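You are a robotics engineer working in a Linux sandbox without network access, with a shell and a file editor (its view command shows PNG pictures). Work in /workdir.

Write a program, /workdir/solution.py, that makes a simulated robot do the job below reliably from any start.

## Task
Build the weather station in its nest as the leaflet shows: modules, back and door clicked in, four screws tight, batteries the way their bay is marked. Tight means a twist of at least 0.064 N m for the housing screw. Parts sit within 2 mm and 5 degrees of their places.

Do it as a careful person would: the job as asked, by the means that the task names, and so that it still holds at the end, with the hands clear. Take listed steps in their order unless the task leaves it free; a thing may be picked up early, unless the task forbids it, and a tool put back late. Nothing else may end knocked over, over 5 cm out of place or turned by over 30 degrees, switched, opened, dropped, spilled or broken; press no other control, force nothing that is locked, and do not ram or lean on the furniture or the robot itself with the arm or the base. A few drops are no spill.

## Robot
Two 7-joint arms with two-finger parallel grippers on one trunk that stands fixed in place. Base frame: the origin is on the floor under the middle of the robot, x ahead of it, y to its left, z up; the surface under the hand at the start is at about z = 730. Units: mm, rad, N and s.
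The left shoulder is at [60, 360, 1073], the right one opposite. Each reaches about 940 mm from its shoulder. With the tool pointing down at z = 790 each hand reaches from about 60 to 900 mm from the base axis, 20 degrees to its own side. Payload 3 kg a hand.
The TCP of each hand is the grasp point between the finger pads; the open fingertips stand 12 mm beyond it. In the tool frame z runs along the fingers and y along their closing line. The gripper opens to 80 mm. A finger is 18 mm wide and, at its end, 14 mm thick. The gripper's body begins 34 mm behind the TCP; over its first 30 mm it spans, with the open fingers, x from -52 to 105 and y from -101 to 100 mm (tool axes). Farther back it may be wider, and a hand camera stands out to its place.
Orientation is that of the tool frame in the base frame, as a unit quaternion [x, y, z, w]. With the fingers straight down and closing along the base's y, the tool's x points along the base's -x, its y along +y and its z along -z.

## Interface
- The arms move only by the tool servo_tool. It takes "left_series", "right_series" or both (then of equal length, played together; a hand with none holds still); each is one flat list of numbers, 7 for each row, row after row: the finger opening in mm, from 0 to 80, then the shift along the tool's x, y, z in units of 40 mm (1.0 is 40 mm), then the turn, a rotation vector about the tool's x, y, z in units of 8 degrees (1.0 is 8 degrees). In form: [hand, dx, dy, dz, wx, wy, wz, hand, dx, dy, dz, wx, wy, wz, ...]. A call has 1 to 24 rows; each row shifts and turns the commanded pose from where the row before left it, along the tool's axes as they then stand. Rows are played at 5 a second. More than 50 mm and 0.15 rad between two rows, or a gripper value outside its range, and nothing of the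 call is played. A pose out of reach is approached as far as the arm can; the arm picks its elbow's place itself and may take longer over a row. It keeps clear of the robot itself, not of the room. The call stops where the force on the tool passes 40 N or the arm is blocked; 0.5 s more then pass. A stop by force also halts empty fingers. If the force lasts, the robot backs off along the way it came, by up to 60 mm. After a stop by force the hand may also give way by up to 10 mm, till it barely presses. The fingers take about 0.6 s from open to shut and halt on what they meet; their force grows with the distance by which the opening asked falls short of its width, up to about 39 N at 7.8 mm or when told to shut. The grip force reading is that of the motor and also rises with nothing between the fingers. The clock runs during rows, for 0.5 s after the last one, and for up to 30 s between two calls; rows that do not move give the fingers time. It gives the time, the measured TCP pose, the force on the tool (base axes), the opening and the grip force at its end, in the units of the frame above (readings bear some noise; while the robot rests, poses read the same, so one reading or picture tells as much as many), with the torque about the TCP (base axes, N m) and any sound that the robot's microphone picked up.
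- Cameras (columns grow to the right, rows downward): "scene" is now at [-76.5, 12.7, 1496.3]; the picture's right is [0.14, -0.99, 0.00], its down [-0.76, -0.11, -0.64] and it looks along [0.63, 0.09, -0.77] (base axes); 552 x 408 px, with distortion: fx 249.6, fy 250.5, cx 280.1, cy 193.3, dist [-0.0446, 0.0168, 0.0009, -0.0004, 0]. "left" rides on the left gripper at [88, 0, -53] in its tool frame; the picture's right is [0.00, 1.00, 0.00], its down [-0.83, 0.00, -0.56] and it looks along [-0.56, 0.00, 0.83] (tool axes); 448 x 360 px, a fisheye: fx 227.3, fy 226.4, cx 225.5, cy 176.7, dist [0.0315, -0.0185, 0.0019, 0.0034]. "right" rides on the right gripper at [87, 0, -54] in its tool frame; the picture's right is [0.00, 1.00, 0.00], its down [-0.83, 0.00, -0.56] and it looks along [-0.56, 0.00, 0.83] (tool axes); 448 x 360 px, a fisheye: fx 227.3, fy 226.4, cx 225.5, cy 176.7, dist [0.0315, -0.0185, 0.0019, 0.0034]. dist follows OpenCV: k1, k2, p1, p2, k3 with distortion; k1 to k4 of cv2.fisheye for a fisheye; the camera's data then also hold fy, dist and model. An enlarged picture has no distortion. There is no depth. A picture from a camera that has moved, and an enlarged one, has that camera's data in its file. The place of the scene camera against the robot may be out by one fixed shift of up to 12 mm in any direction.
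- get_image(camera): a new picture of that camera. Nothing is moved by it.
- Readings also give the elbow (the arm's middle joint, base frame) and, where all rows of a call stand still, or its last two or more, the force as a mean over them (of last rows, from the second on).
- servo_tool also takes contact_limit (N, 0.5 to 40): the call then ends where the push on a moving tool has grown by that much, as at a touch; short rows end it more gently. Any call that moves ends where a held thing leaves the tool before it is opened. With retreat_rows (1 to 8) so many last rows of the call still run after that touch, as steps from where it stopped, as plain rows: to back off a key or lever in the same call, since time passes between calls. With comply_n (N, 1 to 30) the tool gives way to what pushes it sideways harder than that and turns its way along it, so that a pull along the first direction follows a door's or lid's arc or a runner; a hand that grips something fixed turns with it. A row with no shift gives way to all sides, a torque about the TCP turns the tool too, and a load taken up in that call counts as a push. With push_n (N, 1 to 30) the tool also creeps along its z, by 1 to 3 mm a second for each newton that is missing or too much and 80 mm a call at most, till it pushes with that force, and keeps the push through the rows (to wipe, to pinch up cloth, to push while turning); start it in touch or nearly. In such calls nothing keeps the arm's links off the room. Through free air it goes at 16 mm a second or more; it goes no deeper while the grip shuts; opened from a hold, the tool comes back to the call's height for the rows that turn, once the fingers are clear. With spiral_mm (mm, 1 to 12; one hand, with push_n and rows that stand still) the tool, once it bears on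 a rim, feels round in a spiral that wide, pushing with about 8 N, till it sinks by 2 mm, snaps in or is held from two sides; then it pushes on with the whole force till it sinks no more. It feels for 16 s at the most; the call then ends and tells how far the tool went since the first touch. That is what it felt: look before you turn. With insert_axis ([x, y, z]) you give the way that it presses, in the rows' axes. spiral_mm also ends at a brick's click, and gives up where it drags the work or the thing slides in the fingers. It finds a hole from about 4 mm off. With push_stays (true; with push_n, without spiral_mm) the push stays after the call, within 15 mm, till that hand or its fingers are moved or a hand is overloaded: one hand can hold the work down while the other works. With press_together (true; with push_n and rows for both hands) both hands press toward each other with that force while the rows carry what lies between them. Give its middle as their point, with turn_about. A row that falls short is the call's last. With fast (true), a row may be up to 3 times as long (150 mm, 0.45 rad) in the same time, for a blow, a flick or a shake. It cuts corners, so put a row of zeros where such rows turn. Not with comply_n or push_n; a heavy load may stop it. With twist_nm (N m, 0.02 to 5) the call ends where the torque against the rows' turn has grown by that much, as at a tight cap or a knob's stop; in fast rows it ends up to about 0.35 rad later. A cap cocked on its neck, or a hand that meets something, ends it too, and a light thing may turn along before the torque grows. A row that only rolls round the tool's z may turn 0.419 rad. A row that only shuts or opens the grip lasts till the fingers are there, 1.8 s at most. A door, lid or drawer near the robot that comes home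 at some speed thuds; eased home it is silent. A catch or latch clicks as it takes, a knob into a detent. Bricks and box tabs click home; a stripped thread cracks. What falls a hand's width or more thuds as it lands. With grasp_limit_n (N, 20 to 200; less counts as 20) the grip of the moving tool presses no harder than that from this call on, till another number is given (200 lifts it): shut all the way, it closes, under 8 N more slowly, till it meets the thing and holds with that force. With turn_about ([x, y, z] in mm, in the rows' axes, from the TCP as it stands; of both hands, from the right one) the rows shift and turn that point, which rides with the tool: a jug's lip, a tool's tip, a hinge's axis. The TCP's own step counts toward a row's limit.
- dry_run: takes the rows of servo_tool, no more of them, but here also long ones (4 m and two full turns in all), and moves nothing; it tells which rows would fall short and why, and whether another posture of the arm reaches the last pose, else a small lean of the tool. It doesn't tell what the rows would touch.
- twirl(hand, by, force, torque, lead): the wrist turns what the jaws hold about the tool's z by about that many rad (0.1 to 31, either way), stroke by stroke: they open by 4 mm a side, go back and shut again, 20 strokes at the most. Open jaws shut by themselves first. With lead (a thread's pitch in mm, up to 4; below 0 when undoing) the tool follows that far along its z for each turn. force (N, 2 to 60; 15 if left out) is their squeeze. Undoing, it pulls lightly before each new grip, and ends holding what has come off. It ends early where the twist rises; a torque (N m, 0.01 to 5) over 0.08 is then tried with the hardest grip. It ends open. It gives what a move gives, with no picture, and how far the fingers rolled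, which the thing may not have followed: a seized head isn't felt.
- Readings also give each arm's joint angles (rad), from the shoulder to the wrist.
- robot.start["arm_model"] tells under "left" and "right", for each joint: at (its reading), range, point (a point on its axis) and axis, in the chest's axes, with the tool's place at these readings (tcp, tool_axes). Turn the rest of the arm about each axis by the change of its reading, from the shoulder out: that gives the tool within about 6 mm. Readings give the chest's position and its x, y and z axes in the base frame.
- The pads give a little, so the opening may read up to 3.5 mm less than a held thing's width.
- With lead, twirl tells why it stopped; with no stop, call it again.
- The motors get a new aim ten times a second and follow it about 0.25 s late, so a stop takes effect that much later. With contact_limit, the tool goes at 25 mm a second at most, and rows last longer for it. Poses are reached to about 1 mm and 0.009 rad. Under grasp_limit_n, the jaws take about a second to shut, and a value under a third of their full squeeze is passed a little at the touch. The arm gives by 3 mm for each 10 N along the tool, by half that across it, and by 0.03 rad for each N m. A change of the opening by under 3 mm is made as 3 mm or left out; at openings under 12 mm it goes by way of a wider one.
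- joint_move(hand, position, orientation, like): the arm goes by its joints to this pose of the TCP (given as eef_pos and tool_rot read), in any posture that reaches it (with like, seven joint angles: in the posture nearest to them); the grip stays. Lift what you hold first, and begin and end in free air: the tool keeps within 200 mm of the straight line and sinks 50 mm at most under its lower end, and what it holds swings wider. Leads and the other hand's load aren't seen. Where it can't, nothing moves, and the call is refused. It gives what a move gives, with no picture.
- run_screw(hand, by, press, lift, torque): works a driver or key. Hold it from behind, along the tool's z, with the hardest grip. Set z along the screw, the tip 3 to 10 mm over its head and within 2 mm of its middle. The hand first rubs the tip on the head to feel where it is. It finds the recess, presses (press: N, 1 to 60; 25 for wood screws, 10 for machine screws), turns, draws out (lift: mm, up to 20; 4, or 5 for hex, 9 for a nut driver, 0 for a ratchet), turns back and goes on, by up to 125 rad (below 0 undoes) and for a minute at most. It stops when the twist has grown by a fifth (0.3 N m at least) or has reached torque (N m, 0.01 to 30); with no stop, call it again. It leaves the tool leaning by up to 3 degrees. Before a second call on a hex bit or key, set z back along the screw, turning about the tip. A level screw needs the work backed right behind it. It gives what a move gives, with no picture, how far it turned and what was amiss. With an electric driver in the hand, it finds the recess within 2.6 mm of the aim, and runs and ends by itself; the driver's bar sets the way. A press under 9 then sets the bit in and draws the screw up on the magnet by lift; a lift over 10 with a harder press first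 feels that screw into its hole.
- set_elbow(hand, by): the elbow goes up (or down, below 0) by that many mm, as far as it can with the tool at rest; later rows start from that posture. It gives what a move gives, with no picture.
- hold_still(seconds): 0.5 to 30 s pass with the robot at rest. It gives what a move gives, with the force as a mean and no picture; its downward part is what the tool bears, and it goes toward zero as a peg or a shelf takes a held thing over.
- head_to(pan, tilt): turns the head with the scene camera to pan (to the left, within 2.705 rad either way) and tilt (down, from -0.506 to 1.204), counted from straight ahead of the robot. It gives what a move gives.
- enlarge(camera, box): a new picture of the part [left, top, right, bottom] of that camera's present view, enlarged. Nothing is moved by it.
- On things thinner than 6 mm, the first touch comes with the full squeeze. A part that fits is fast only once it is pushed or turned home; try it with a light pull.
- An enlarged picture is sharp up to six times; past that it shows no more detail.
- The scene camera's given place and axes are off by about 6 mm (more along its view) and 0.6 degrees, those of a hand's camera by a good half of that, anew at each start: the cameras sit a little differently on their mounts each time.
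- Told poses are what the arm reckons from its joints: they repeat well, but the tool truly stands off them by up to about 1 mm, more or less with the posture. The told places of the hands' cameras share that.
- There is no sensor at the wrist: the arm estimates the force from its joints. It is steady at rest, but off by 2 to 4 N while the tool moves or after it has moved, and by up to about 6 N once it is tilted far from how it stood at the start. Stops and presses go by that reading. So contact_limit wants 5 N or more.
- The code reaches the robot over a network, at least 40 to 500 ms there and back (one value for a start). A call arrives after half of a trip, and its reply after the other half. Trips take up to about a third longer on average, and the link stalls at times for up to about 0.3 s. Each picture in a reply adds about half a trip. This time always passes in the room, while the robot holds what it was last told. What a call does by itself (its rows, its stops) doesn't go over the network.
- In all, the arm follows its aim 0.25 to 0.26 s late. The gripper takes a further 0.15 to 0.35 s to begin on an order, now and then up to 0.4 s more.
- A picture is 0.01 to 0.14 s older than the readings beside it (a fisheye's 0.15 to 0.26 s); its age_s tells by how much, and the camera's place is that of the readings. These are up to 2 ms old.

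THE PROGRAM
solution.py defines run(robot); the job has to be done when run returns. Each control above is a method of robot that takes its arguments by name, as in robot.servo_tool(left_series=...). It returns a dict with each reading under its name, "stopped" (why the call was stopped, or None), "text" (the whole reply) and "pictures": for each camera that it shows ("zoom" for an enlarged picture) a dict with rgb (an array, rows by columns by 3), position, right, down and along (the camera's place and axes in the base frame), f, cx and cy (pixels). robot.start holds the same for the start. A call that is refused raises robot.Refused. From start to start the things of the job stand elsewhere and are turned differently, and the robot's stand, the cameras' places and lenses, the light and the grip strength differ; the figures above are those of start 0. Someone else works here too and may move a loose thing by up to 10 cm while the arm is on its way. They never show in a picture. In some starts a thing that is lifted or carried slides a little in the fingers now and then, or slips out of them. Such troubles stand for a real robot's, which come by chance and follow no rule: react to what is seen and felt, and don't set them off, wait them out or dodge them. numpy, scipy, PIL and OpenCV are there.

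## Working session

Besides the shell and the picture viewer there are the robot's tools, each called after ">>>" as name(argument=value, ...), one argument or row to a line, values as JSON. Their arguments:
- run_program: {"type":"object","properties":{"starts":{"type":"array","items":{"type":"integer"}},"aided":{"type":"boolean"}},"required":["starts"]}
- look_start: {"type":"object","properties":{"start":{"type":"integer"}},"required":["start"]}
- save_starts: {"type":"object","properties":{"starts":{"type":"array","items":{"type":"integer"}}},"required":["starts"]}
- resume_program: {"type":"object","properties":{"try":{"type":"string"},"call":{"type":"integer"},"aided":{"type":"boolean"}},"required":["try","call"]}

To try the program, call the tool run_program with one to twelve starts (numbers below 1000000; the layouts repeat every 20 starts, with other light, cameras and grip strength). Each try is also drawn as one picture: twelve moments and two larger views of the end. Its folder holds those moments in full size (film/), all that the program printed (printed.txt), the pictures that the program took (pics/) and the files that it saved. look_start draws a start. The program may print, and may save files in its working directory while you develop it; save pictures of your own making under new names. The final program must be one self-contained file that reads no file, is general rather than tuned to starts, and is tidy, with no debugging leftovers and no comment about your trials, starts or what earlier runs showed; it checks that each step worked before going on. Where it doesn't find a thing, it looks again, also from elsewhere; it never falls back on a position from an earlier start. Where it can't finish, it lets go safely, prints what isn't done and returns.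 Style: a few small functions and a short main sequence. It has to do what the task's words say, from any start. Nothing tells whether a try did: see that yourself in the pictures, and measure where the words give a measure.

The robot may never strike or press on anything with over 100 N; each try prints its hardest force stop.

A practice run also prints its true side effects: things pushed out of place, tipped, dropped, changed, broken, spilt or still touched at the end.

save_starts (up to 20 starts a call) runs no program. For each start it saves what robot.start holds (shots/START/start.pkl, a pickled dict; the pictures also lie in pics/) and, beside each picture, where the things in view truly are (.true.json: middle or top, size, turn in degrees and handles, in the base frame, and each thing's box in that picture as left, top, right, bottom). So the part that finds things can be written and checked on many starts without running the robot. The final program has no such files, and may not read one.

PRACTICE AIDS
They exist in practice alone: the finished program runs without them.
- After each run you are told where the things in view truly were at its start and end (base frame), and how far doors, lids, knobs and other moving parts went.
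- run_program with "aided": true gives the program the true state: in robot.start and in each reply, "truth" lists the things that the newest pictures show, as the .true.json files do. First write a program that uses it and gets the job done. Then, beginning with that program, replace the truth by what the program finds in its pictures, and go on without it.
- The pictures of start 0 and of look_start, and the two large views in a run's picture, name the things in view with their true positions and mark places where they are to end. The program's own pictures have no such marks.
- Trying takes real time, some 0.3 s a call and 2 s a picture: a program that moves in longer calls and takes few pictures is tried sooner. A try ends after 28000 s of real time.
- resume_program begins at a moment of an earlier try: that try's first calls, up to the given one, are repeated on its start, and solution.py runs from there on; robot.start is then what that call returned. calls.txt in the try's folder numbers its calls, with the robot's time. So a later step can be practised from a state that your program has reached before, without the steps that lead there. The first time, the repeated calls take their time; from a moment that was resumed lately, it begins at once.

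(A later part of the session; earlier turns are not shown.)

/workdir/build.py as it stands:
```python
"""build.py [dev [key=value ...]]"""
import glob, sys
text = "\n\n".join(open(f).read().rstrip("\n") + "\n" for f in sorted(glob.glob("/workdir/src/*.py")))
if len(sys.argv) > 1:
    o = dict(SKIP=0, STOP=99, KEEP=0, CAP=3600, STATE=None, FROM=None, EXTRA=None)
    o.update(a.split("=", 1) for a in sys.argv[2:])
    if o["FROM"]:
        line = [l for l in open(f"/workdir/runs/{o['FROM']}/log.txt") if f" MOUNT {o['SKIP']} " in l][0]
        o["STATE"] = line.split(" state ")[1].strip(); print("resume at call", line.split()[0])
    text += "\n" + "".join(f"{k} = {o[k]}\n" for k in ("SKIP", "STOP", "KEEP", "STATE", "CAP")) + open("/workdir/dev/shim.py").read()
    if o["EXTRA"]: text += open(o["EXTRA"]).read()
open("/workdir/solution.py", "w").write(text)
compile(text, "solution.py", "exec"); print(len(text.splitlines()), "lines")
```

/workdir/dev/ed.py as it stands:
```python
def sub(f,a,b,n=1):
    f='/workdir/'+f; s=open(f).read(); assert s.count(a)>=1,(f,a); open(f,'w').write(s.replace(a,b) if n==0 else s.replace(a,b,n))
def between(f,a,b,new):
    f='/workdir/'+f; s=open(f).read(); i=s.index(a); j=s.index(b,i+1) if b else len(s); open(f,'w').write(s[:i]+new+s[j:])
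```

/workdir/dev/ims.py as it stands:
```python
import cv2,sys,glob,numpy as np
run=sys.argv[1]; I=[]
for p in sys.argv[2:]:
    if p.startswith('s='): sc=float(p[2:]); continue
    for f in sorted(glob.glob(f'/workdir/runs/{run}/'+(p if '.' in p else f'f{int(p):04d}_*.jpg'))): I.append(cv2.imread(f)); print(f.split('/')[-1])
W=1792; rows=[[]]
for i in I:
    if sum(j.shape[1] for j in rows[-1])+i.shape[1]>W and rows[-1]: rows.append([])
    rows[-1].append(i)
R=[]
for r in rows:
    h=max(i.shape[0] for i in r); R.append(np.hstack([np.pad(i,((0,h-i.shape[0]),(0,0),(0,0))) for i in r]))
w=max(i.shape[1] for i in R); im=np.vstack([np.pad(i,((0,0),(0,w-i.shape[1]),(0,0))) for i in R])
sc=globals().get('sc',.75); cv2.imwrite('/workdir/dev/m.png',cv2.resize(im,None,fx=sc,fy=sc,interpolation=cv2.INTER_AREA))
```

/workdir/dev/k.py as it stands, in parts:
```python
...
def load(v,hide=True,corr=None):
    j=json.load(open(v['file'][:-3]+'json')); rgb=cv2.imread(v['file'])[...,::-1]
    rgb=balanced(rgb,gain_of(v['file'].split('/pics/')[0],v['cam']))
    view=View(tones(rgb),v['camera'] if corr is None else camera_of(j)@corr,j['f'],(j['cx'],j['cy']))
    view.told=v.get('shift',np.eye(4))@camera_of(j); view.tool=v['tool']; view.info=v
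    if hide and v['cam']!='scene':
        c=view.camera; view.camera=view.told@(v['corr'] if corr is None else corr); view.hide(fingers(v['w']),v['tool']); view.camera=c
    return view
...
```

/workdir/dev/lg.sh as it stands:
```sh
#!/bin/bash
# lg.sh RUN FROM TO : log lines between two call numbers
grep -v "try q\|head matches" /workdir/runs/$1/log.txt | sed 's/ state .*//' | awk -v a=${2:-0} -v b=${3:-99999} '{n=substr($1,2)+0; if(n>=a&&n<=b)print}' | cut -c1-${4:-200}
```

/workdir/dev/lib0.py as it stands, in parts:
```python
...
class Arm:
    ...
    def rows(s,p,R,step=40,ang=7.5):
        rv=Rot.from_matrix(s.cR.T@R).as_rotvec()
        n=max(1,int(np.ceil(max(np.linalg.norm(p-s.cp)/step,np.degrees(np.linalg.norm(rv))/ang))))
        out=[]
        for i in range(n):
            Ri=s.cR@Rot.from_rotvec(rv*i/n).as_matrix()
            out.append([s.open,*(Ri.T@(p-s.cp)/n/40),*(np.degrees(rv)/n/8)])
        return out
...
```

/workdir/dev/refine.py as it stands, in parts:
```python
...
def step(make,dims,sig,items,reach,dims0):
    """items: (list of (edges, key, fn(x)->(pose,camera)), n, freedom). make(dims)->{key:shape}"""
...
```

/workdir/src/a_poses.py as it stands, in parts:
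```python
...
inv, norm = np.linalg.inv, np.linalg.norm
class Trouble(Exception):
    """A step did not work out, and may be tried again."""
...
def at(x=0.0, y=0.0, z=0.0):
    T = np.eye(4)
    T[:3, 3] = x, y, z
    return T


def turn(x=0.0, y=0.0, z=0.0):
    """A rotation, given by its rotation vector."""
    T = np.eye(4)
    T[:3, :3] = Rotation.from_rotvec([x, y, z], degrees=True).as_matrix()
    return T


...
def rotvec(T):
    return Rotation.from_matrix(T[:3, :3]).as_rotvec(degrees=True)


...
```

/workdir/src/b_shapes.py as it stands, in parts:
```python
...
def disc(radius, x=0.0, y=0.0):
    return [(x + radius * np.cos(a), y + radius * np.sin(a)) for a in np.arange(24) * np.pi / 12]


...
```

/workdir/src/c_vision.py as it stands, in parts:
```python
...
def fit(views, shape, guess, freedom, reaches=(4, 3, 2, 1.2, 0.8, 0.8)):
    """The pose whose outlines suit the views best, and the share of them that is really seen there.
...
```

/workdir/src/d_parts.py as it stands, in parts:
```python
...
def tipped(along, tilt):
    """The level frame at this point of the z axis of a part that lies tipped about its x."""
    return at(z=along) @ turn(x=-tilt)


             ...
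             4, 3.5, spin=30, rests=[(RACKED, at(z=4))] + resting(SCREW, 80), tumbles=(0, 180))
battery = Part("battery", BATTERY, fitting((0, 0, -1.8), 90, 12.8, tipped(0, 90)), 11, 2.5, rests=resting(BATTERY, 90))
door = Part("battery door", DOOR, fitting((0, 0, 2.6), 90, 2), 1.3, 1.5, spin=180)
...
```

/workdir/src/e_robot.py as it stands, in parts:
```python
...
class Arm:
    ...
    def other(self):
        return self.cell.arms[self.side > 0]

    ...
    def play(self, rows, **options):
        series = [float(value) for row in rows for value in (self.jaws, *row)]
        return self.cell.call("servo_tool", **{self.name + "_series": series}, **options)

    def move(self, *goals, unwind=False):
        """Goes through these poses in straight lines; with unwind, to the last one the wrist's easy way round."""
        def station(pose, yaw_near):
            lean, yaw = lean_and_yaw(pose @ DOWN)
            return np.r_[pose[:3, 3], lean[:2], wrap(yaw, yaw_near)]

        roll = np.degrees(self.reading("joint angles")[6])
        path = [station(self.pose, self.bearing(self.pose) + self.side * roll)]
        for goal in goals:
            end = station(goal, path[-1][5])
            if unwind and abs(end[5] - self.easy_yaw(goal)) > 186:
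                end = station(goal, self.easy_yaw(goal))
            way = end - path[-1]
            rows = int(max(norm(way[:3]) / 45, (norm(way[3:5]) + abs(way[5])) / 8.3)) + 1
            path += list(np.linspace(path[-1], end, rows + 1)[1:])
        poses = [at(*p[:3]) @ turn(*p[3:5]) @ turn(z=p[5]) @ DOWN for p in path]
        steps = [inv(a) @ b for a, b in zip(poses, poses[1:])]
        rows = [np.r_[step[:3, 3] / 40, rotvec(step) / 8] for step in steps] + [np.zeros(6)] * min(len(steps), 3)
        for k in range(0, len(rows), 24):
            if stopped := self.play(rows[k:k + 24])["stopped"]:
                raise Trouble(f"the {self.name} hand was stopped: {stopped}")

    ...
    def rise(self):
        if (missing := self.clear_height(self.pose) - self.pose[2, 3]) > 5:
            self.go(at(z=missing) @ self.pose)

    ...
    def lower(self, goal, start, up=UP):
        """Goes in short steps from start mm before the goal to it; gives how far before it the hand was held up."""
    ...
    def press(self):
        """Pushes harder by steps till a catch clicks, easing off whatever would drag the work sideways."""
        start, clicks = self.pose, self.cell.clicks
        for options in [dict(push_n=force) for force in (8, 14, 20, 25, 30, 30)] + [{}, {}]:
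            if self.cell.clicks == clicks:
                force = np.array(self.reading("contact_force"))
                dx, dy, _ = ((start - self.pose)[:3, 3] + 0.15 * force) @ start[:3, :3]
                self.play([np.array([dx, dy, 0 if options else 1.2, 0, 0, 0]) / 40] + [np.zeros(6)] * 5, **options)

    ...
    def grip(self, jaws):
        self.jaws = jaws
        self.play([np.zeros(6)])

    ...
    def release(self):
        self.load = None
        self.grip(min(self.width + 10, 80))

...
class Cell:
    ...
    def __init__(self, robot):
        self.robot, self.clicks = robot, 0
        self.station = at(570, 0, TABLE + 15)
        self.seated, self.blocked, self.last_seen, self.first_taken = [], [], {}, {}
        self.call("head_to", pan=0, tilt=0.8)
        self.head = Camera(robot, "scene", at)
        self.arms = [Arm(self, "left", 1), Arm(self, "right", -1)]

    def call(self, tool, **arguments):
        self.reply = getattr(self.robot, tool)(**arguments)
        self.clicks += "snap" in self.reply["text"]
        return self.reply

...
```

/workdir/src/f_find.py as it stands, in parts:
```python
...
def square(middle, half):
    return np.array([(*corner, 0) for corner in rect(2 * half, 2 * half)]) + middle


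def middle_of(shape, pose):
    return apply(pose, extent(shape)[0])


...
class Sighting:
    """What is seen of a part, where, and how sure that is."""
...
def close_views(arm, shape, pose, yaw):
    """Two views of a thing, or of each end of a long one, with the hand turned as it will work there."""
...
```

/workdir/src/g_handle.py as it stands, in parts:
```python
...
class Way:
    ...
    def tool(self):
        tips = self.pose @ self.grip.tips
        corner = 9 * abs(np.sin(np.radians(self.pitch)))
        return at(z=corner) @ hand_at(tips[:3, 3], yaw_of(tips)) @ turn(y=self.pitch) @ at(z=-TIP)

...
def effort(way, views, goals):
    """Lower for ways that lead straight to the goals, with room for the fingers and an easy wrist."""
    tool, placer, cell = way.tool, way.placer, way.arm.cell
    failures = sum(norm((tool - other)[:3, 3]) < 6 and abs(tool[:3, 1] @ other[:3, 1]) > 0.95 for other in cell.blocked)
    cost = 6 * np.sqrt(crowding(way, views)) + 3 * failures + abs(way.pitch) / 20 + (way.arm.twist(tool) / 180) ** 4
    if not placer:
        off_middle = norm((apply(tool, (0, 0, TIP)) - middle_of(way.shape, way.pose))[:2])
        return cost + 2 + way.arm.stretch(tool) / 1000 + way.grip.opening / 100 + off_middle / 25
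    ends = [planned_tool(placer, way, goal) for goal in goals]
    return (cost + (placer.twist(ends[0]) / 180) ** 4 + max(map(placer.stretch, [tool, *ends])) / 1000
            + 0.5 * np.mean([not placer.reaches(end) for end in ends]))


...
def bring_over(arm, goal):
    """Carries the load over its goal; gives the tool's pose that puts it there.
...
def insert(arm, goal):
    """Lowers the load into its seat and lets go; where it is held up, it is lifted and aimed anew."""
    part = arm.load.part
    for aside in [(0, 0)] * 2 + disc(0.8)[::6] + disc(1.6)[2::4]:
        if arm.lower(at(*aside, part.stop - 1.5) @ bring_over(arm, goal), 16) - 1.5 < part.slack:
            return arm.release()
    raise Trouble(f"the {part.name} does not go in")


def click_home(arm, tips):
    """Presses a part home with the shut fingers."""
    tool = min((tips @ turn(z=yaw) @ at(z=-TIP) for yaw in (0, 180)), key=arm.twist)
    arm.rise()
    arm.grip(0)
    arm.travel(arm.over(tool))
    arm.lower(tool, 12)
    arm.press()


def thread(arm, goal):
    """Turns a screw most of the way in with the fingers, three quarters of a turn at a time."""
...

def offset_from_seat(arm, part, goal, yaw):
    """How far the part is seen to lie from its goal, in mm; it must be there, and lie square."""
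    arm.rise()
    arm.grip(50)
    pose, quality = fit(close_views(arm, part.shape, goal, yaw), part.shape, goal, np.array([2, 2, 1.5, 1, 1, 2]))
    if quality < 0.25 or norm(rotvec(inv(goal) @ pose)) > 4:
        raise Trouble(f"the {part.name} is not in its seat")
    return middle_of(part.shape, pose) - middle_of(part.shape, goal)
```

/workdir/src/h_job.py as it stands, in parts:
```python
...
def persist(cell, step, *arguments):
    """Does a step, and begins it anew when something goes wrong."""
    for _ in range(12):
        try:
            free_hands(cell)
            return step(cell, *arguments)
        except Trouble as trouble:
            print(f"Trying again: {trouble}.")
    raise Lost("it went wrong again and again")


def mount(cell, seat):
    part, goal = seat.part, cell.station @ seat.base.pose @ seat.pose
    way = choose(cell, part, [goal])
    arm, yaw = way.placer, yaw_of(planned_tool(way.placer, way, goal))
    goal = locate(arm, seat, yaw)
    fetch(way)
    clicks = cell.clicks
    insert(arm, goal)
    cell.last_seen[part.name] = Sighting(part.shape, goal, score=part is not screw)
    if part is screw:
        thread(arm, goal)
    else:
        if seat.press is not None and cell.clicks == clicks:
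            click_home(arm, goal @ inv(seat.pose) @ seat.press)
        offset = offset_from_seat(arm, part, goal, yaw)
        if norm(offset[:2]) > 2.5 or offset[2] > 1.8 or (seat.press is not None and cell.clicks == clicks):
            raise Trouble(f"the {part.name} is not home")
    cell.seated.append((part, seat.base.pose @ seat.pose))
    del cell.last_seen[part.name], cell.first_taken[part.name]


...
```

```bash
cd /workdir && cat src/c_vision.py; python3 dev/ims.py 054_start209 207 217 336
```

```text
# ------------------------------------------------- seeing

def tones(rgb):
    """Log brightness and two colour contrasts, which a change of light alters little."""
    r, g, b = np.moveaxis(np.log(np.asarray(rgb, np.float32) / 255 + 0.1), -1, 0)
    return np.stack([(r + g + b) / 3, r - g, (r + g) / 2 - b], -1)


def likeness(image, colour):
    """From 0 to 1. A colour spreads in brightness and in tint; nothing is darker than black or brighter than white."""
    tone = tones(COLOURS[colour])
    light, tint = SPREADS.get(colour, (0.35, 0.08 + 0.2 * norm(tone[1:])))
    off = (np.clip(image, np.float32([-1.3, -9, -9]), np.float32([-0.06, 9, 9])) - tone) / np.float32([light, tint, tint])
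    return np.exp(-0.5 * (off ** 2).sum(-1))


def bareness(image, *colours):
    return np.max([likeness(image, colour) for colour in colours], axis=0)


def balance(rgb):
    """The gains that make the mat, the bluest large thing in a picture, look as it should."""
    mat = rgb[tones(rgb)[..., 2] <= np.percentile(tones(rgb)[..., 2], 3)]
    for _ in range(2):
        mat = rgb[likeness(tones(rgb * (COLOURS["mat"] / np.median(mat, axis=0))), "mat") > 0.5]
    return COLOURS["mat"] / np.median(mat, axis=0)


def balanced(rgb, gain):
    """A colour channel that was driven to its limit is taken to be as bright as any."""
    return np.where(rgb > 245, (rgb * gain).max(-1, keepdims=True), rgb * gain)


def patch(middle, half, grain):
    """A level, square grid of points."""
    offsets = np.arange(-int(half / grain), int(half / grain) + 1) * grain
    return np.dstack(np.broadcast_arrays(offsets, -offsets[:, None], 0)) + middle


class View:
    """A pinhole picture with the pose of its camera; what can't be seen in it is NaN."""

    def __init__(self, image, camera, f, centre):
        self.image, self.camera, self.f, self.centre = image, camera, f, np.array(centre)

    def project(self, points, camera=None):
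        seen = apply(inv(self.camera if camera is None else camera), points)
        return seen[..., :2] / np.maximum(seen[..., 2:], 5) * self.f + self.centre

    def grain_at(self, points):
        """Millimetres a pixel at that one of the points which is most in view."""
        middlemost = norm(self.project(points) - np.array(self.image.shape[1::-1]) / 2, axis=1).argmin()
        return max(apply(inv(self.camera), points[middlemost])[2], 50) / self.f

    def sample(self, pixels):
        return cv2.remap(self.image, pixels.astype(np.float32), None, cv2.INTER_LINEAR, borderValue=(np.nan,) * 3)

    def draw(self, shape, pose):
        """Gives for each pixel the index of the solid in it (or -1), and the solids' outlines from far to near."""
        level = apply(inv(pose), self.camera[:3, 3])[2]
        away = [max(solid.corners[:, 2].min() - level, level - solid.corners[:, 2].max()) for solid in shape]
        index, outlines = np.full(self.image.shape[:2], -1, np.int16), {}
        for k in np.argsort(np.negative(away), kind="stable"):
            pixels = self.project(apply(pose, shape[k].corners)).astype(np.float32)
            hull = cv2.convexHull(pixels, returnPoints=False)[:, 0]
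            cv2.fillConvexPoly(index, np.rint(pixels[hull] * 16).astype(np.int32), int(k), shift=4)
            outlines[k] = shape[k].corners[hull]
        return index, outlines

    def hide(self, shape, pose):
        hidden = (self.draw(shape, pose)[0] >= 0).astype(np.uint8)
        self.image[cv2.dilate(hidden, np.ones((5, 5))) > 0] = np.nan

    def from_above(self, middle, half, grain):
        """The view redrawn true to scale (grain in mm a pixel) for the level square round middle."""
        grid, n = patch(middle, half, grain), int(half / grain)
        dx, dy, height = self.camera[:3, 3] - middle
        camera = at(*self.camera[:3, 3]) @ turn(x=180)
        return View(self.sample(self.project(grid)), camera, height / grain, (n + dx / grain, n - dy / grain))


def extent(shape):
    """The middle of a shape and its radius about it."""
    corners = corners_of(shape)
    middle = (corners.min(0) + corners.max(0)) / 2
    return middle, norm(corners - middle, axis=1).max()


def is_long(shape):
    return extent(shape)[1] > 45


def is_tiny(shape):
    return extent(shape)[1] < 10


def resemblance(like, index, shape):
    """For each place in the likeness maps: how well all colours of the drawn shape stand out there, and
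    its silhouette from the bare bench."""
    around = cv2.dilate((index >= 0).astype(np.uint8), np.ones((7, 7))) > 0

    def contrast(image, mask):
        stencil = mask / mask.sum() - (around & ~mask) / (around & ~mask).sum()
        return np.maximum(cv2.matchTemplate(image, np.float32(stencil), cv2.TM_CCORR), 0)

    colours = np.array([solid.colour for solid in shape] + [""])[index]
    masks = {colour: colours == colour for colour in set(like) - {"mirror"} if (colours == colour).sum() > 24}
    weights = {colour: mask.sum() ** 0.3 for colour, mask in masks.items()}
    mean = sum(weights[c] * np.log(contrast(like[c], masks[c]) + 0.04) for c in masks) / sum(weights.values())
    return np.cbrt(np.exp(2 * mean) * (contrast(like["thing"], index >= 0) + 0.15))


def search(view, shape, poses, reach):
    """Slides the shape level by up to reach from each of the poses; gives (score, pose) of the best places."""
    middle, radius = extent(shape)
    spot, grain = apply(poses[0], middle), max(radius / 22, 0.55)
    small, large = view.from_above(spot, 26 * grain, grain), view.from_above(spot, reach + 26 * grain, grain)
    like = {solid.colour: np.nan_to_num(likeness(large.image, solid.colour)) for solid in shape}
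    like["thing"] = np.nan_to_num(1 - bareness(large.image, *BENCH[:2 if "white" in like else 3]))
    scores = np.array([resemblance(like, small.draw(shape, pose)[0], shape) for pose in poses])
    best, half = scores.max(0), len(scores[0]) // 2
    rows, columns = np.nonzero((best == cv2.dilate(best, np.ones((31, 31)))) & (best > 0.17))
    return [(best[r, c], at((c - half) * grain, (half - r) * grain) @ poses[scores[:, r, c].argmax()])
            for r, c in zip(rows, columns)]


def aloneness(view, shape, pose):
    """The share of bare bench in a band just outside the shape.

    A tiny one must instead stand out from a band that is even, whatever it lies on."""
    outside = view.draw(shape, pose)[0] < 0
    gap = cv2.distanceTransform(np.uint8(outside), cv2.DIST_L2, 3) * view.grain_at(apply(pose, corners_of(shape)))
    band = view.image[(abs(gap - 2.5) < 1) & np.isfinite(view.image[..., 0])]
    if not len(band) or outside.all():
        return 0.0
    if not is_tiny(shape):
        return np.mean(bareness(band, *BENCH) > 0.3)
    ground = np.median(band, axis=0)
    return (np.mean(norm((band - ground) / (0.25, 0.06, 0.06), axis=1) < 1)
            * np.mean(norm((view.image[~outside] - ground) / (0.15, 0.06, 0.06), axis=1) > 1))


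def outline_points(view, shape, pose, spacing):
    """Points on the visible outlines, with their outward normals and the tones expected on either side."""
    index, outlines = view.draw(shape, pose)
    points, tangents, owners = [], [], []
    for k, corners in outlines.items():
        if shape[k].colour != "mirror":
            loop = np.vstack([corners, corners[:1]])
            steps = np.diff(loop, axis=0)
            way = np.r_[0, np.cumsum(norm(steps, axis=1))]
            marks = np.arange(spacing / 2, way[-1], spacing)
            points.append(np.stack([np.interp(marks, way, axis) for axis in loop.T], 1))
            tangents.append(steps[np.searchsorted(way, marks) - 1])
            owners += [k] * len(marks)
    points, owners = np.vstack(points), np.array(owners, int)
    pixels = view.project(apply(pose, points))
    along = view.project(apply(pose, points + np.vstack(tangents) / 1000)) - pixels
    normals = along[:, ::-1] * [1, -1] / (norm(along, axis=1, keepdims=True) + 1e-9)
    inside, outside = (index[tuple(np.clip(np.rint(pixels + s * normals), 0, np.array(index.shape[::-1]) - 1)
                                   .astype(int).T[::-1])] for s in (-1.5, 2))
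    order = np.r_[np.argsort(list(outlines)), -1]
    tone = np.vstack([tones([COLOURS[solid.colour] for solid in shape]), [np.nan] * 3])
    keep = (inside == owners) & (order[outside] < order[owners]) & (tone[outside] != tone[owners]).any(1)
    return points[keep], normals[keep], tone[owners][keep], tone[outside][keep]


@dataclass
class Edges:
    """Points of a shape, and the lines in a picture on which they were found."""
    view: View
    points: np.ndarray
    normals: np.ndarray
    found: np.ndarray
    grain: float
    sought: int

    def misfit(self, pose, camera=None):
        return ((self.view.project(apply(pose, self.points), camera) - self.found) * self.normals).sum(1) * self.grain


def find_edges(view, shape, pose, reach):
    """Looks up to reach mm to either side of the shape's outlines for the step in tone that belongs there."""
    grain = view.grain_at(apply(pose, corners_of(shape)))
    points, normals, inside, outside = outline_points(view, shape, pose, 4 * grain)
    if not len(points):
        return Edges(view, points, normals, normals, grain, 0)
    span = int(reach / grain) + 4
    across, pixels = np.arange(-span, span + 1), view.project(apply(pose, points))
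    lines = pixels[:, None] + across[:, None] * normals[:, None]
    profiles = sum(view.sample(lines + s * normals[:, None, ::-1] * [1, -1]) for s in (-1.3, 0, 1.3)) / 3
    seen = np.isfinite(profiles[:, span - 3:span + 4]).all((1, 2))
    contrast = np.where(np.isnan(outside), profiles[:, -3:].mean(1), outside) - inside
    contrast /= norm(contrast, axis=1, keepdims=True) + 1e-6
    slope = np.nan_to_num((gaussian_filter1d(profiles, 1, axis=1, order=1, truncate=2.5) * contrast[:, None]).sum(2))
    left, mid, right = slope[:, :-2], slope[:, 1:-1], slope[:, 2:]
    foreign = np.nan_to_num(norm(np.roll(profiles, 3, axis=1) - inside[:, None], axis=2), nan=1)
    trust = np.exp(-(across / span) ** 2) / (1 + (2 * foreign) ** 2)
    merit = (mid > left) * (mid >= right) * (mid > 0.02) * np.sqrt(abs(mid)) * trust[:, 1:-1]
    rows = np.nonzero(seen & (merit.max(1) > 0))[0]
    peak = rows, merit[rows].argmax(1)
    offset = across[1:-1][peak[1]] + (right - left)[peak] / (4 * mid - 2 * left - 2 * right)[peak]
    return Edges(view, points[rows], normals[rows], pixels[rows] + offset[:, None] * normals[rows], grain, seen.sum())


def solve(misfits, start, freedom, reach):
    """Least squares in which stray misfits count little, and each picture as much as twelve good to 0.15 mm."""
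    for _ in range(4):
        now = misfits(start)
        weights = np.hstack([np.sqrt(12 / max(len(m), 50) / (1 + (4 * m / reach) ** 2)) / 0.15 for m in now])
        slopes = [(np.hstack(misfits(start + step)) - np.hstack(now)) / 0.001 for step in np.eye(len(start)) * 0.001]
        start = start - np.linalg.lstsq(np.vstack([(slopes * weights).T, np.diag(1 / freedom)]),
                                        np.r_[np.hstack(now) * weights, start / freedom], rcond=None)[0]
    return start


def fit(views, shape, guess, freedom, reaches=(4, 3, 2, 1.2, 0.8, 0.8)):
    """The pose whose outlines suit the views best, and the share of them that is really seen there.

    freedom tells how far the guess may be out in base x, y, z and about them."""
    pivot = at(*apply(guess, extent(shape)[0]))
    six = np.zeros(6)

    def posed(six):
        return pivot @ nudge(six) @ inv(pivot) @ guess

    for reach in reaches:
        edges = [find_edges(view, shape, posed(six), reach) for view in views]
        six = solve(lambda six: [e.misfit(posed(six)) for e in edges], six, freedom, reach)
    hits = sum((abs(e.misfit(posed(six))) < 0.25 + e.grain / 2).sum() for e in edges)
    return posed(six), hits / max(sum(e.sought for e in edges), 20)


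def best_fit(views, shape, guesses, freedom):
    """The fit from the first guess that turns out well; a later one must be clearly better to count."""
    best = guesses[0], 0.0
    for guess in guesses:
        if best[1] < 0.65 and (new := fit(views, shape, guess, freedom))[1] > best[1] + 0.08:
            best = new
    return best


def best_match(view, shape, poses, reach):
    if not (matches := search(view, shape, poses, reach)):
        raise Trouble("it is not to be seen")
    return max(matches, key=lambda match: match[0])[1]


def share_of(views, points, *colours):
    """The share of these points that some view shows in one of the colours, or that none shows at all."""
    shown = np.vstack([view.sample(view.project(points)[None]) for view in views])
    return 1 - np.mean(np.fmax.reduce(bareness(shown, *colours)) < 0.3)


def find_inserts(view, station):
    """The station's brass inserts, each taken to be the middle of the yellow within 17 mm of where it should be."""
    points, found = [], []
    for hole in HOLES:
        pixels = view.project(apply(station, patch((*hole, 32), 17, 0.5)))
        yellow = view.sample(pixels)[..., 2] > 0.4
        if yellow.sum() > 15:
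            points += [(*hole, 32)] * 2
            found += [np.median(pixels[yellow], axis=0)] * 2
    normals = np.tile(np.eye(2), (len(points) // 2, 1))
    return Edges(view, np.reshape(points, (-1, 3)), normals, np.reshape(found, (-1, 2)), 150 / view.f, 0)


def calibrate(views, station):
    """The correction to a hand camera's told pose, and the station's pose, from views all round the station."""
    told = [view.camera for view in views]
    freedom = np.array([5, 5, 5, 0.4, 0.4, 0.4, 20, 20, 0.01, 0.1, 0.1, 5])
    twelve = np.zeros(12)

    def misfits(twelve):
        return [e.misfit(station @ nudge(twelve[6:]), camera @ nudge(twelve[:6])) for e, camera in zip(edges, told)]

    for count, reach in [(4, 40), (8, 20), (12, 10), (12, 5), (12, 1.5), (12, 1.2), (12, 0.8)]:
        pose = station @ nudge(twelve[6:])
        for view, camera in zip(views, told):
            view.camera = camera @ nudge(twelve[:6])
        edges = [find_inserts(view, pose) if reach > 2 else find_edges(view, FRONT, pose, reach)
                 for view in views[:count]]
        twelve = solve(misfits, twelve, freedom, reach)
    return nudge(twelve[:6]), station @ nudge(twelve[6:])
f0207_identify_RACKED.jpg
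f0207_identify_SCREW.jpg
f0217_take_SCREW.jpg
f0336_take_SCREW.jpg
```

View /workdir/dev/m.png

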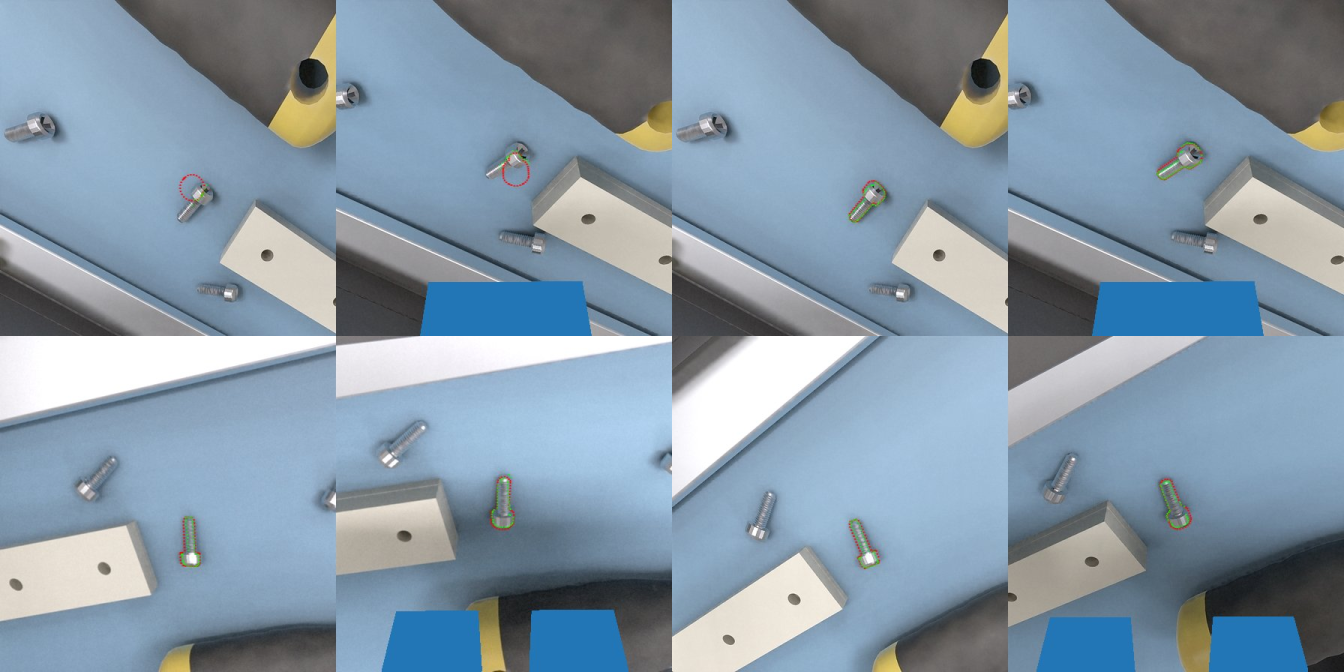

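```bash
cd /workdir && dev/lg.sh 054_start209 398 820 190 | grep "TAKE\|lower\|gripped\|PRINT\|MOUNT" | cut -c1-170 | head -70
```

```text
#398 576s  TAKE screw shift right pitch 0 placer None twist 81 stretch 456 open 25
#411 590s   lower right left 0.1 err [0.3 0.7 0.1] [-0.1  0.2 -0.2] [494.6 -56.4 751.1] lean[-0.1  0.2] yaw0 F [-1.7, 1.2, 0.3]
#412 592s   gripped right screw shift w 14.8 slip [ 0.3 -0.   0.1] [0.  0.3 0. ]
#422 604s   lower right left 2.1 err [-0.  -0.6  2.4] [ 0.1 -0.1 -0.3] [416.6  97.  751.1] lean[1.4 0. ] yaw97 F [-2.4, 0.7, 0.3]
#437 638s  TAKE screw pass left pitch 0 placer right twist 64 stretch 378 open 13
#451 658s   lower left left 0.3 err [-0.5 -0.9  0.3] [ 0.2 -0.2  0.2] [425.4 101.7 750.5] lean[ 0.2 -0.2] yaw-143 F [-0.8, 0.0, -0.1]
#452 659s   gripped left screw pass w 1.7 slip [0.7 0.  0.4] [-0.   0.2  0. ]
#466 680s   lower right left -0.3 err [-0.2 -0.3 -0.3] [0.  0.3 0.1] [467.6   5.  955.7] lean[-10.2   0.1] yaw90 F [-1.0, 0.6, 0.0]
#467 681s   gripped right screw fit w 6.2 slip [-0.1  0.  -0.3] [-0.  0.  0.]
#481 701s   lower right left 2.6 err [-0.1 -0.3  2.7] [ 0.2 -0.1 -0.1] [ 596.4 -172.1  796.6] lean[-1.  -0.2] yaw90 F [-2.0, 0.5, 1.4]
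#513 769s MOUNT 10 screw
#534 801s  TAKE screw shift right pitch 0 placer None twist 89 stretch 425 open 16
#546 815s   lower right left 10.0 err [-0.   0.5 10.2] [ 0.  0. -0.] [472.9 -82.1 761.2] lean[-0. -0.] yaw-11 F [-1.8, 0.7, 5.7]
#546 815s PRINT Trying again: the fingers have no room at the screw.
#547 816s MOUNT 10 screw
#555 829s  TAKE screw shift right pitch 0 placer None twist 59 stretch 420 open 21
#567 843s   lower right left 10.0 err [ 0.1  0.3 10.2] [-0.  0. -0.] [466.3 -82.  761.2] lean[ 0. -0.] yaw20 F [-3.3, 1.5, 5.7]
#567 843s PRINT Trying again: the fingers have no room at the screw.
#568 844s MOUNT 10 screw
#576 856s  TAKE screw shift right pitch 0 placer None twist 81 stretch 421 open 17
#588 872s   lower right left 9.8 err [0.1 0.3 9.9] [0.4 0.  0.1] [466.4 -80.4 760.9] lean[0.4 0. ] yaw159 F [-2.7, 2.9, 3.8]
#588 872s PRINT Trying again: the fingers have no room at the screw.
#589 873s MOUNT 10 screw
#597 888s  TAKE screw shift right pitch 0 placer None twist 80 stretch 418 open 17
#609 902s   lower right left 10.2 err [ 0.1  0.3 10.3] [-0.  -0.1  0. ] [462.7 -80.7 761.3] lean[-0.  -0.1] yaw-0 F [-1.7, 0.2, 5.2]
#609 902s PRINT Trying again: the fingers have no room at the screw.
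#610 903s MOUNT 10 screw
#618 916s  TAKE screw shift right pitch 0 placer None twist 29 stretch 428 open 25
#630 930s   lower right left 10.1 err [ 0.1  0.4 10.3] [ 0.4 -0.2  0.3] [472.9 -76.9 761.3] lean[ 0.4 -0.2] yaw50 F [-1.0, 1.1, 5.0]
#630 930s PRINT Trying again: the fingers have no room at the screw.
#631 932s MOUNT 10 screw
#640 945s  TAKE screw shift right pitch 0 placer None twist 49 stretch 426 open 22
#652 960s   lower right left 10.1 err [ 0.3  0.6 10.3] [-0.1 -0.1  0.1] [472.3 -79.2 761.3] lean[-0.1 -0.1] yaw30 F [0.5, 1.2, 4.9]
#652 960s PRINT Trying again: the fingers have no room at the screw.
#653 961s MOUNT 10 screw
#661 973s  TAKE screw shift right pitch 0 placer None twist 69 stretch 426 open 19
#673 987s   lower right left 10.0 err [-0.4  0.5 10.2] [0.2 0.1 0. ] [472.7 -80.2 761.2] lean[0.2 0.1] yaw10 F [-2.3, 0.0, 5.7]
#673 987s PRINT Trying again: the fingers have no room at the screw.
#674 988s MOUNT 10 screw
#682 1001s  TAKE screw shift right pitch 0 placer None twist 51 stretch 423 open 22
#694 1015s   lower right left 9.8 err [ 0.4  0.1 10.3] [ 0.2 -0.2 -0.1] [469.7 -82.1 761.2] lean[ 0.2 -0.2] yaw131 F [-2.4, 0.9, 5.9]
#694 1015s PRINT Trying again: the fingers have no room at the screw.
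#695 1016s MOUNT 10 screw
#703 1031s  TAKE screw shift right pitch 0 placer None twist 1 stretch 423 open 25
#716 1046s   lower right left 0.4 err [-0.1  0.4  0.4] [-0.1 -0.2 -0.1] [469.4 -81.3 751.4] lean[-0.1 -0.2] yaw81 F [-1.7, 1.2, 1.0]
#717 1047s   gripped right screw shift w 15.1 slip [ 0.5 -0.   0.5] [ 0.  -0.2  0. ]
#727 1058s   lower right left 2.6 err [-0.3 -0.2  2.6] [-0.1 -0.1 -0.1] [ 469.  -202.3  751.5] lean[-0.6  0.1] yaw66 F [-1.0, -0.2, 0.8]
#739 1076s  TAKE screw pass left pitch 0 placer right twist 105 stretch 628 open 13
#754 1099s   lower left left 0.2 err [-0.2  0.2  0.2] [-0.  -0.2 -0. ] [ 478.9 -206.8  750.3] lean[-0.  -0.2] yaw158 F [-0.4, 0.6, 1.9]
#755 1100s   gripped left screw pass w 2.0 slip [0.4 0.  0.2] [-0.  -0.2  0. ]
#769 1122s   lower right left -0.5 err [ 0.   0.4 -0.6] [-0.  -0.  -0.3] [469.4   6.  955. ] lean[-10.2   0. ] yaw90 F [-1.3, 0.4, 1.2]
#770 1124s   gripped right screw fit w 5.9 slip [0.2 0.  0.6] [ 0. -0.  0.]
#785 1145s   lower right left 2.6 err [-0.   0.7  2.6] [ 0.   0.1 -0.1] [550.2  30.8 796.5] lean[-0.6 -0. ] yaw90 F [-2.2, 0.2, 1.1]
#817 1214s MOUNT 11 screw
```

```bash
cd /workdir && cat dev/ed.py && python3 - <<'E'
import sys; sys.path.insert(0,'dev')
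from ed import *
sub('src/e_robot.py','self.robot, self.clicks = robot, 0','self.robot, self.clicked, self.wary = robot, False, False')
sub('src/e_robot.py','self.clicks += "snap" in self.reply["text"]','self.clicked |= "snap" in self.reply["text"]')
sub('src/e_robot.py','''        start, clicks = self.pose, self.cell.clicks
''','''        start = self.pose
''')
sub('src/e_robot.py','if self.cell.clicks == clicks:','if not self.cell.clicked:')
sub('src/e_robot.py','''        for k in range(0, len(rows), 24):
            if stopped := self.play(rows[k:k + 24])["stopped"]:
''','''        options = dict(contact_limit=30) if self.cell.wary else {}
        for k in range(0, len(rows), 24):
            if stopped := self.play(rows[k:k + 24], **options)["stopped"]:
                self.cell.wary |= "force" in stopped
''')
sub('src/g_handle.py','''    failures = sum(norm((tool - other)[:3, 3]) < 6 and abs(tool[:3, 1] @ other[:3, 1]) > 0.95 for other in cell.blocked)
''','''    failures = sum((tool[:3, 1] @ other[:3, 1]) ** 4 for other in cell.blocked if norm((tool - other)[:3, 3]) < 15)
''')
sub('src/g_handle.py','''    """Lowers the load into its seat and lets go; where it is held up, it is lifted and aimed anew."""
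    part = arm.load.part
    for aside in [(0, 0)] * 2 + disc(0.8)[::6] + disc(1.6)[2::4]:
        if arm.lower(at(*aside, part.stop - 1.5) @ bring_over(arm, goal), 16) - 1.5 < part.slack:
            return arm.release()
    raise Trouble(f"the {part.name} does not go in")
''','''    """Lowers the load into its seat; where it is held up, it is lifted and aimed anew."""
    part, arm.cell.clicked = arm.load.part, False
    for aside in [(0, 0)] * 2 + disc(0.8)[::6] + disc(1.6)[2::4]:
        excess = arm.lower(at(*aside, part.stop - 1.5) @ bring_over(arm, goal), 16) - 1.5
        if excess < part.slack or arm.cell.clicked:
            return
    raise Trouble(f"the {part.name} does not go in")


def slant_in(arm, goal):
    """Lowers a battery plus end first, and slides that end up to the wall so that the other one clears the rim."""
    insert(arm, goal @ at(z=-2.2) @ turn(x=7))
    arm.move(at(*goal[:3, 2] * 3.7) @ arm.pose)
''')
sub('src/g_handle.py','''    arm.lower(tool, 12)
    arm.press()
''','''    arm.lower(tool, 12)
    arm.press()
    if not arm.cell.clicked:
        raise Trouble("it does not click home")
''')
between('src/g_handle.py','def offset_from_seat',None,'''def check_seated(arm, part, goal, yaw):
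    """A part without a catch must be seen to lie in its seat, and square."""
    arm.rise()
    arm.grip(50)
    pose, quality = fit(close_views(arm, part.shape, goal, yaw), part.shape, goal, np.array([2, 2, 1.5, 1, 1, 2]))
    offset = middle_of(part.shape, pose) - middle_of(part.shape, goal)
    if quality < 0.25 or norm(rotvec(inv(goal) @ pose)) > 4 or norm(offset[:2]) > 2.5 or offset[2] > 1.8:
        raise Trouble(f"the {part.name} is not in its seat")
''') if False else None
E
cat dev/ed.py >/dev/null; grep -n "stopped in row" -h runs/05*/log.txt | sed 's/.*stopped in row [0-9]* ([a-z]* hand): //' | cut -c1-60 | sed 's/[0-9]\+/N/g' | sort | uniq -c | sort -rn | head; grep -h "stopped in row" runs/0[34]*/log.txt | sed 's/.*stopped in row [0-9]* ([a-z]* hand): //' | cut -c1-80 | sed 's/[0-9]\+/N/g' | sort | uniq -c | sort -rn | head
```

```text
def sub(f,a,b,n=1):
    f='/workdir/'+f; s=open(f).read(); assert s.count(a)>=1,(f,a); open(f,'w').write(s.replace(a,b) if n==0 else s.replace(a,b,n))
def between(f,a,b,new):
    f='/workdir/'+f; s=open(f).read(); i=s.index(a); j=s.index(b,i+1) if b else len(s); open(f,'w').write(s[:i]+new+s[j:])
    239 the torque grew by the amount asked; the commanded pose is n
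     70 the force on the tool passed its limit at N N (the readings
     22 the held thing left the tool; the commanded pose is now the 
     14 the force on the tool passed its limit at N N (the reading
      2 the force on the tool passed its limit at N N (the readings are from after the
      1 the held thing left the tool; the commanded pose is now the measured one.
      1 the held thing left the tool; the commanded pose is now the measured one
      1 the force on the tool passed its limit at N N (the readings are from after the 
```

```bash
cd /workdir && python3 - <<'E'
import sys; sys.path.insert(0,'dev')
from ed import *
between('src/g_handle.py','def offset_from_seat',None,'''def check_seated(arm, part, goal, yaw):
    """A part without a catch must be seen to lie in its seat, and square."""
    arm.rise()
    arm.grip(50)
    pose, quality = fit(close_views(arm, part.shape, goal, yaw), part.shape, goal, np.array([2, 2, 1.5, 1, 1, 2]))
    offset = middle_of(part.shape, pose) - middle_of(part.shape, goal)
    if quality < 0.25 or norm(rotvec(inv(goal) @ pose)) > 4 or norm(offset[:2]) > 2.5 or offset[2] > 1.8:
        raise Trouble(f"the {part.name} is not in its seat")
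''')
between('src/h_job.py','    clicks = cell.clicks','    cell.seated.append','''    (slant_in if part is battery else insert)(arm, goal)
    arm.release()
    cell.last_seen[part.name] = Sighting(part.shape, goal, score=part is not screw)
    if part is screw:
        thread(arm, goal)
    elif seat.press is None:
        check_seated(arm, part, goal, yaw)
    elif not cell.clicked:
        click_home(arm, goal @ inv(seat.pose) @ seat.press)
''')
sub('src/h_job.py','''            return step(cell, *arguments)
''','''            result, cell.wary = step(cell, *arguments), False
            return result
''')
sub('src/d_parts.py','tipped(0, 90)), 11, 2.5,','tipped(0, 90)), 15.3, 1.5,')
E
grep -n "offset_from_seat\|clicks" src/*.py dev/shim.py; grep -h "snap" runs/04[0-9]*/log.txt | grep -v "servo_tool [a-z]* [0-9]" | wc -l; grep -h -B3 -A6 "snap" runs/04[0-9]*/log.txt | grep -v "try q" | grep "offset_from_seat" | awk '{print $5}' | sort | uniq -c
```

```text
src/e_robot.py:213:        """Pushes harder by steps till a catch clicks, easing off whatever would drag the work sideways."""
0
```

```bash
cd /workdir && python3 build.py dev CAP=3300
```

```text
1602 lines
```

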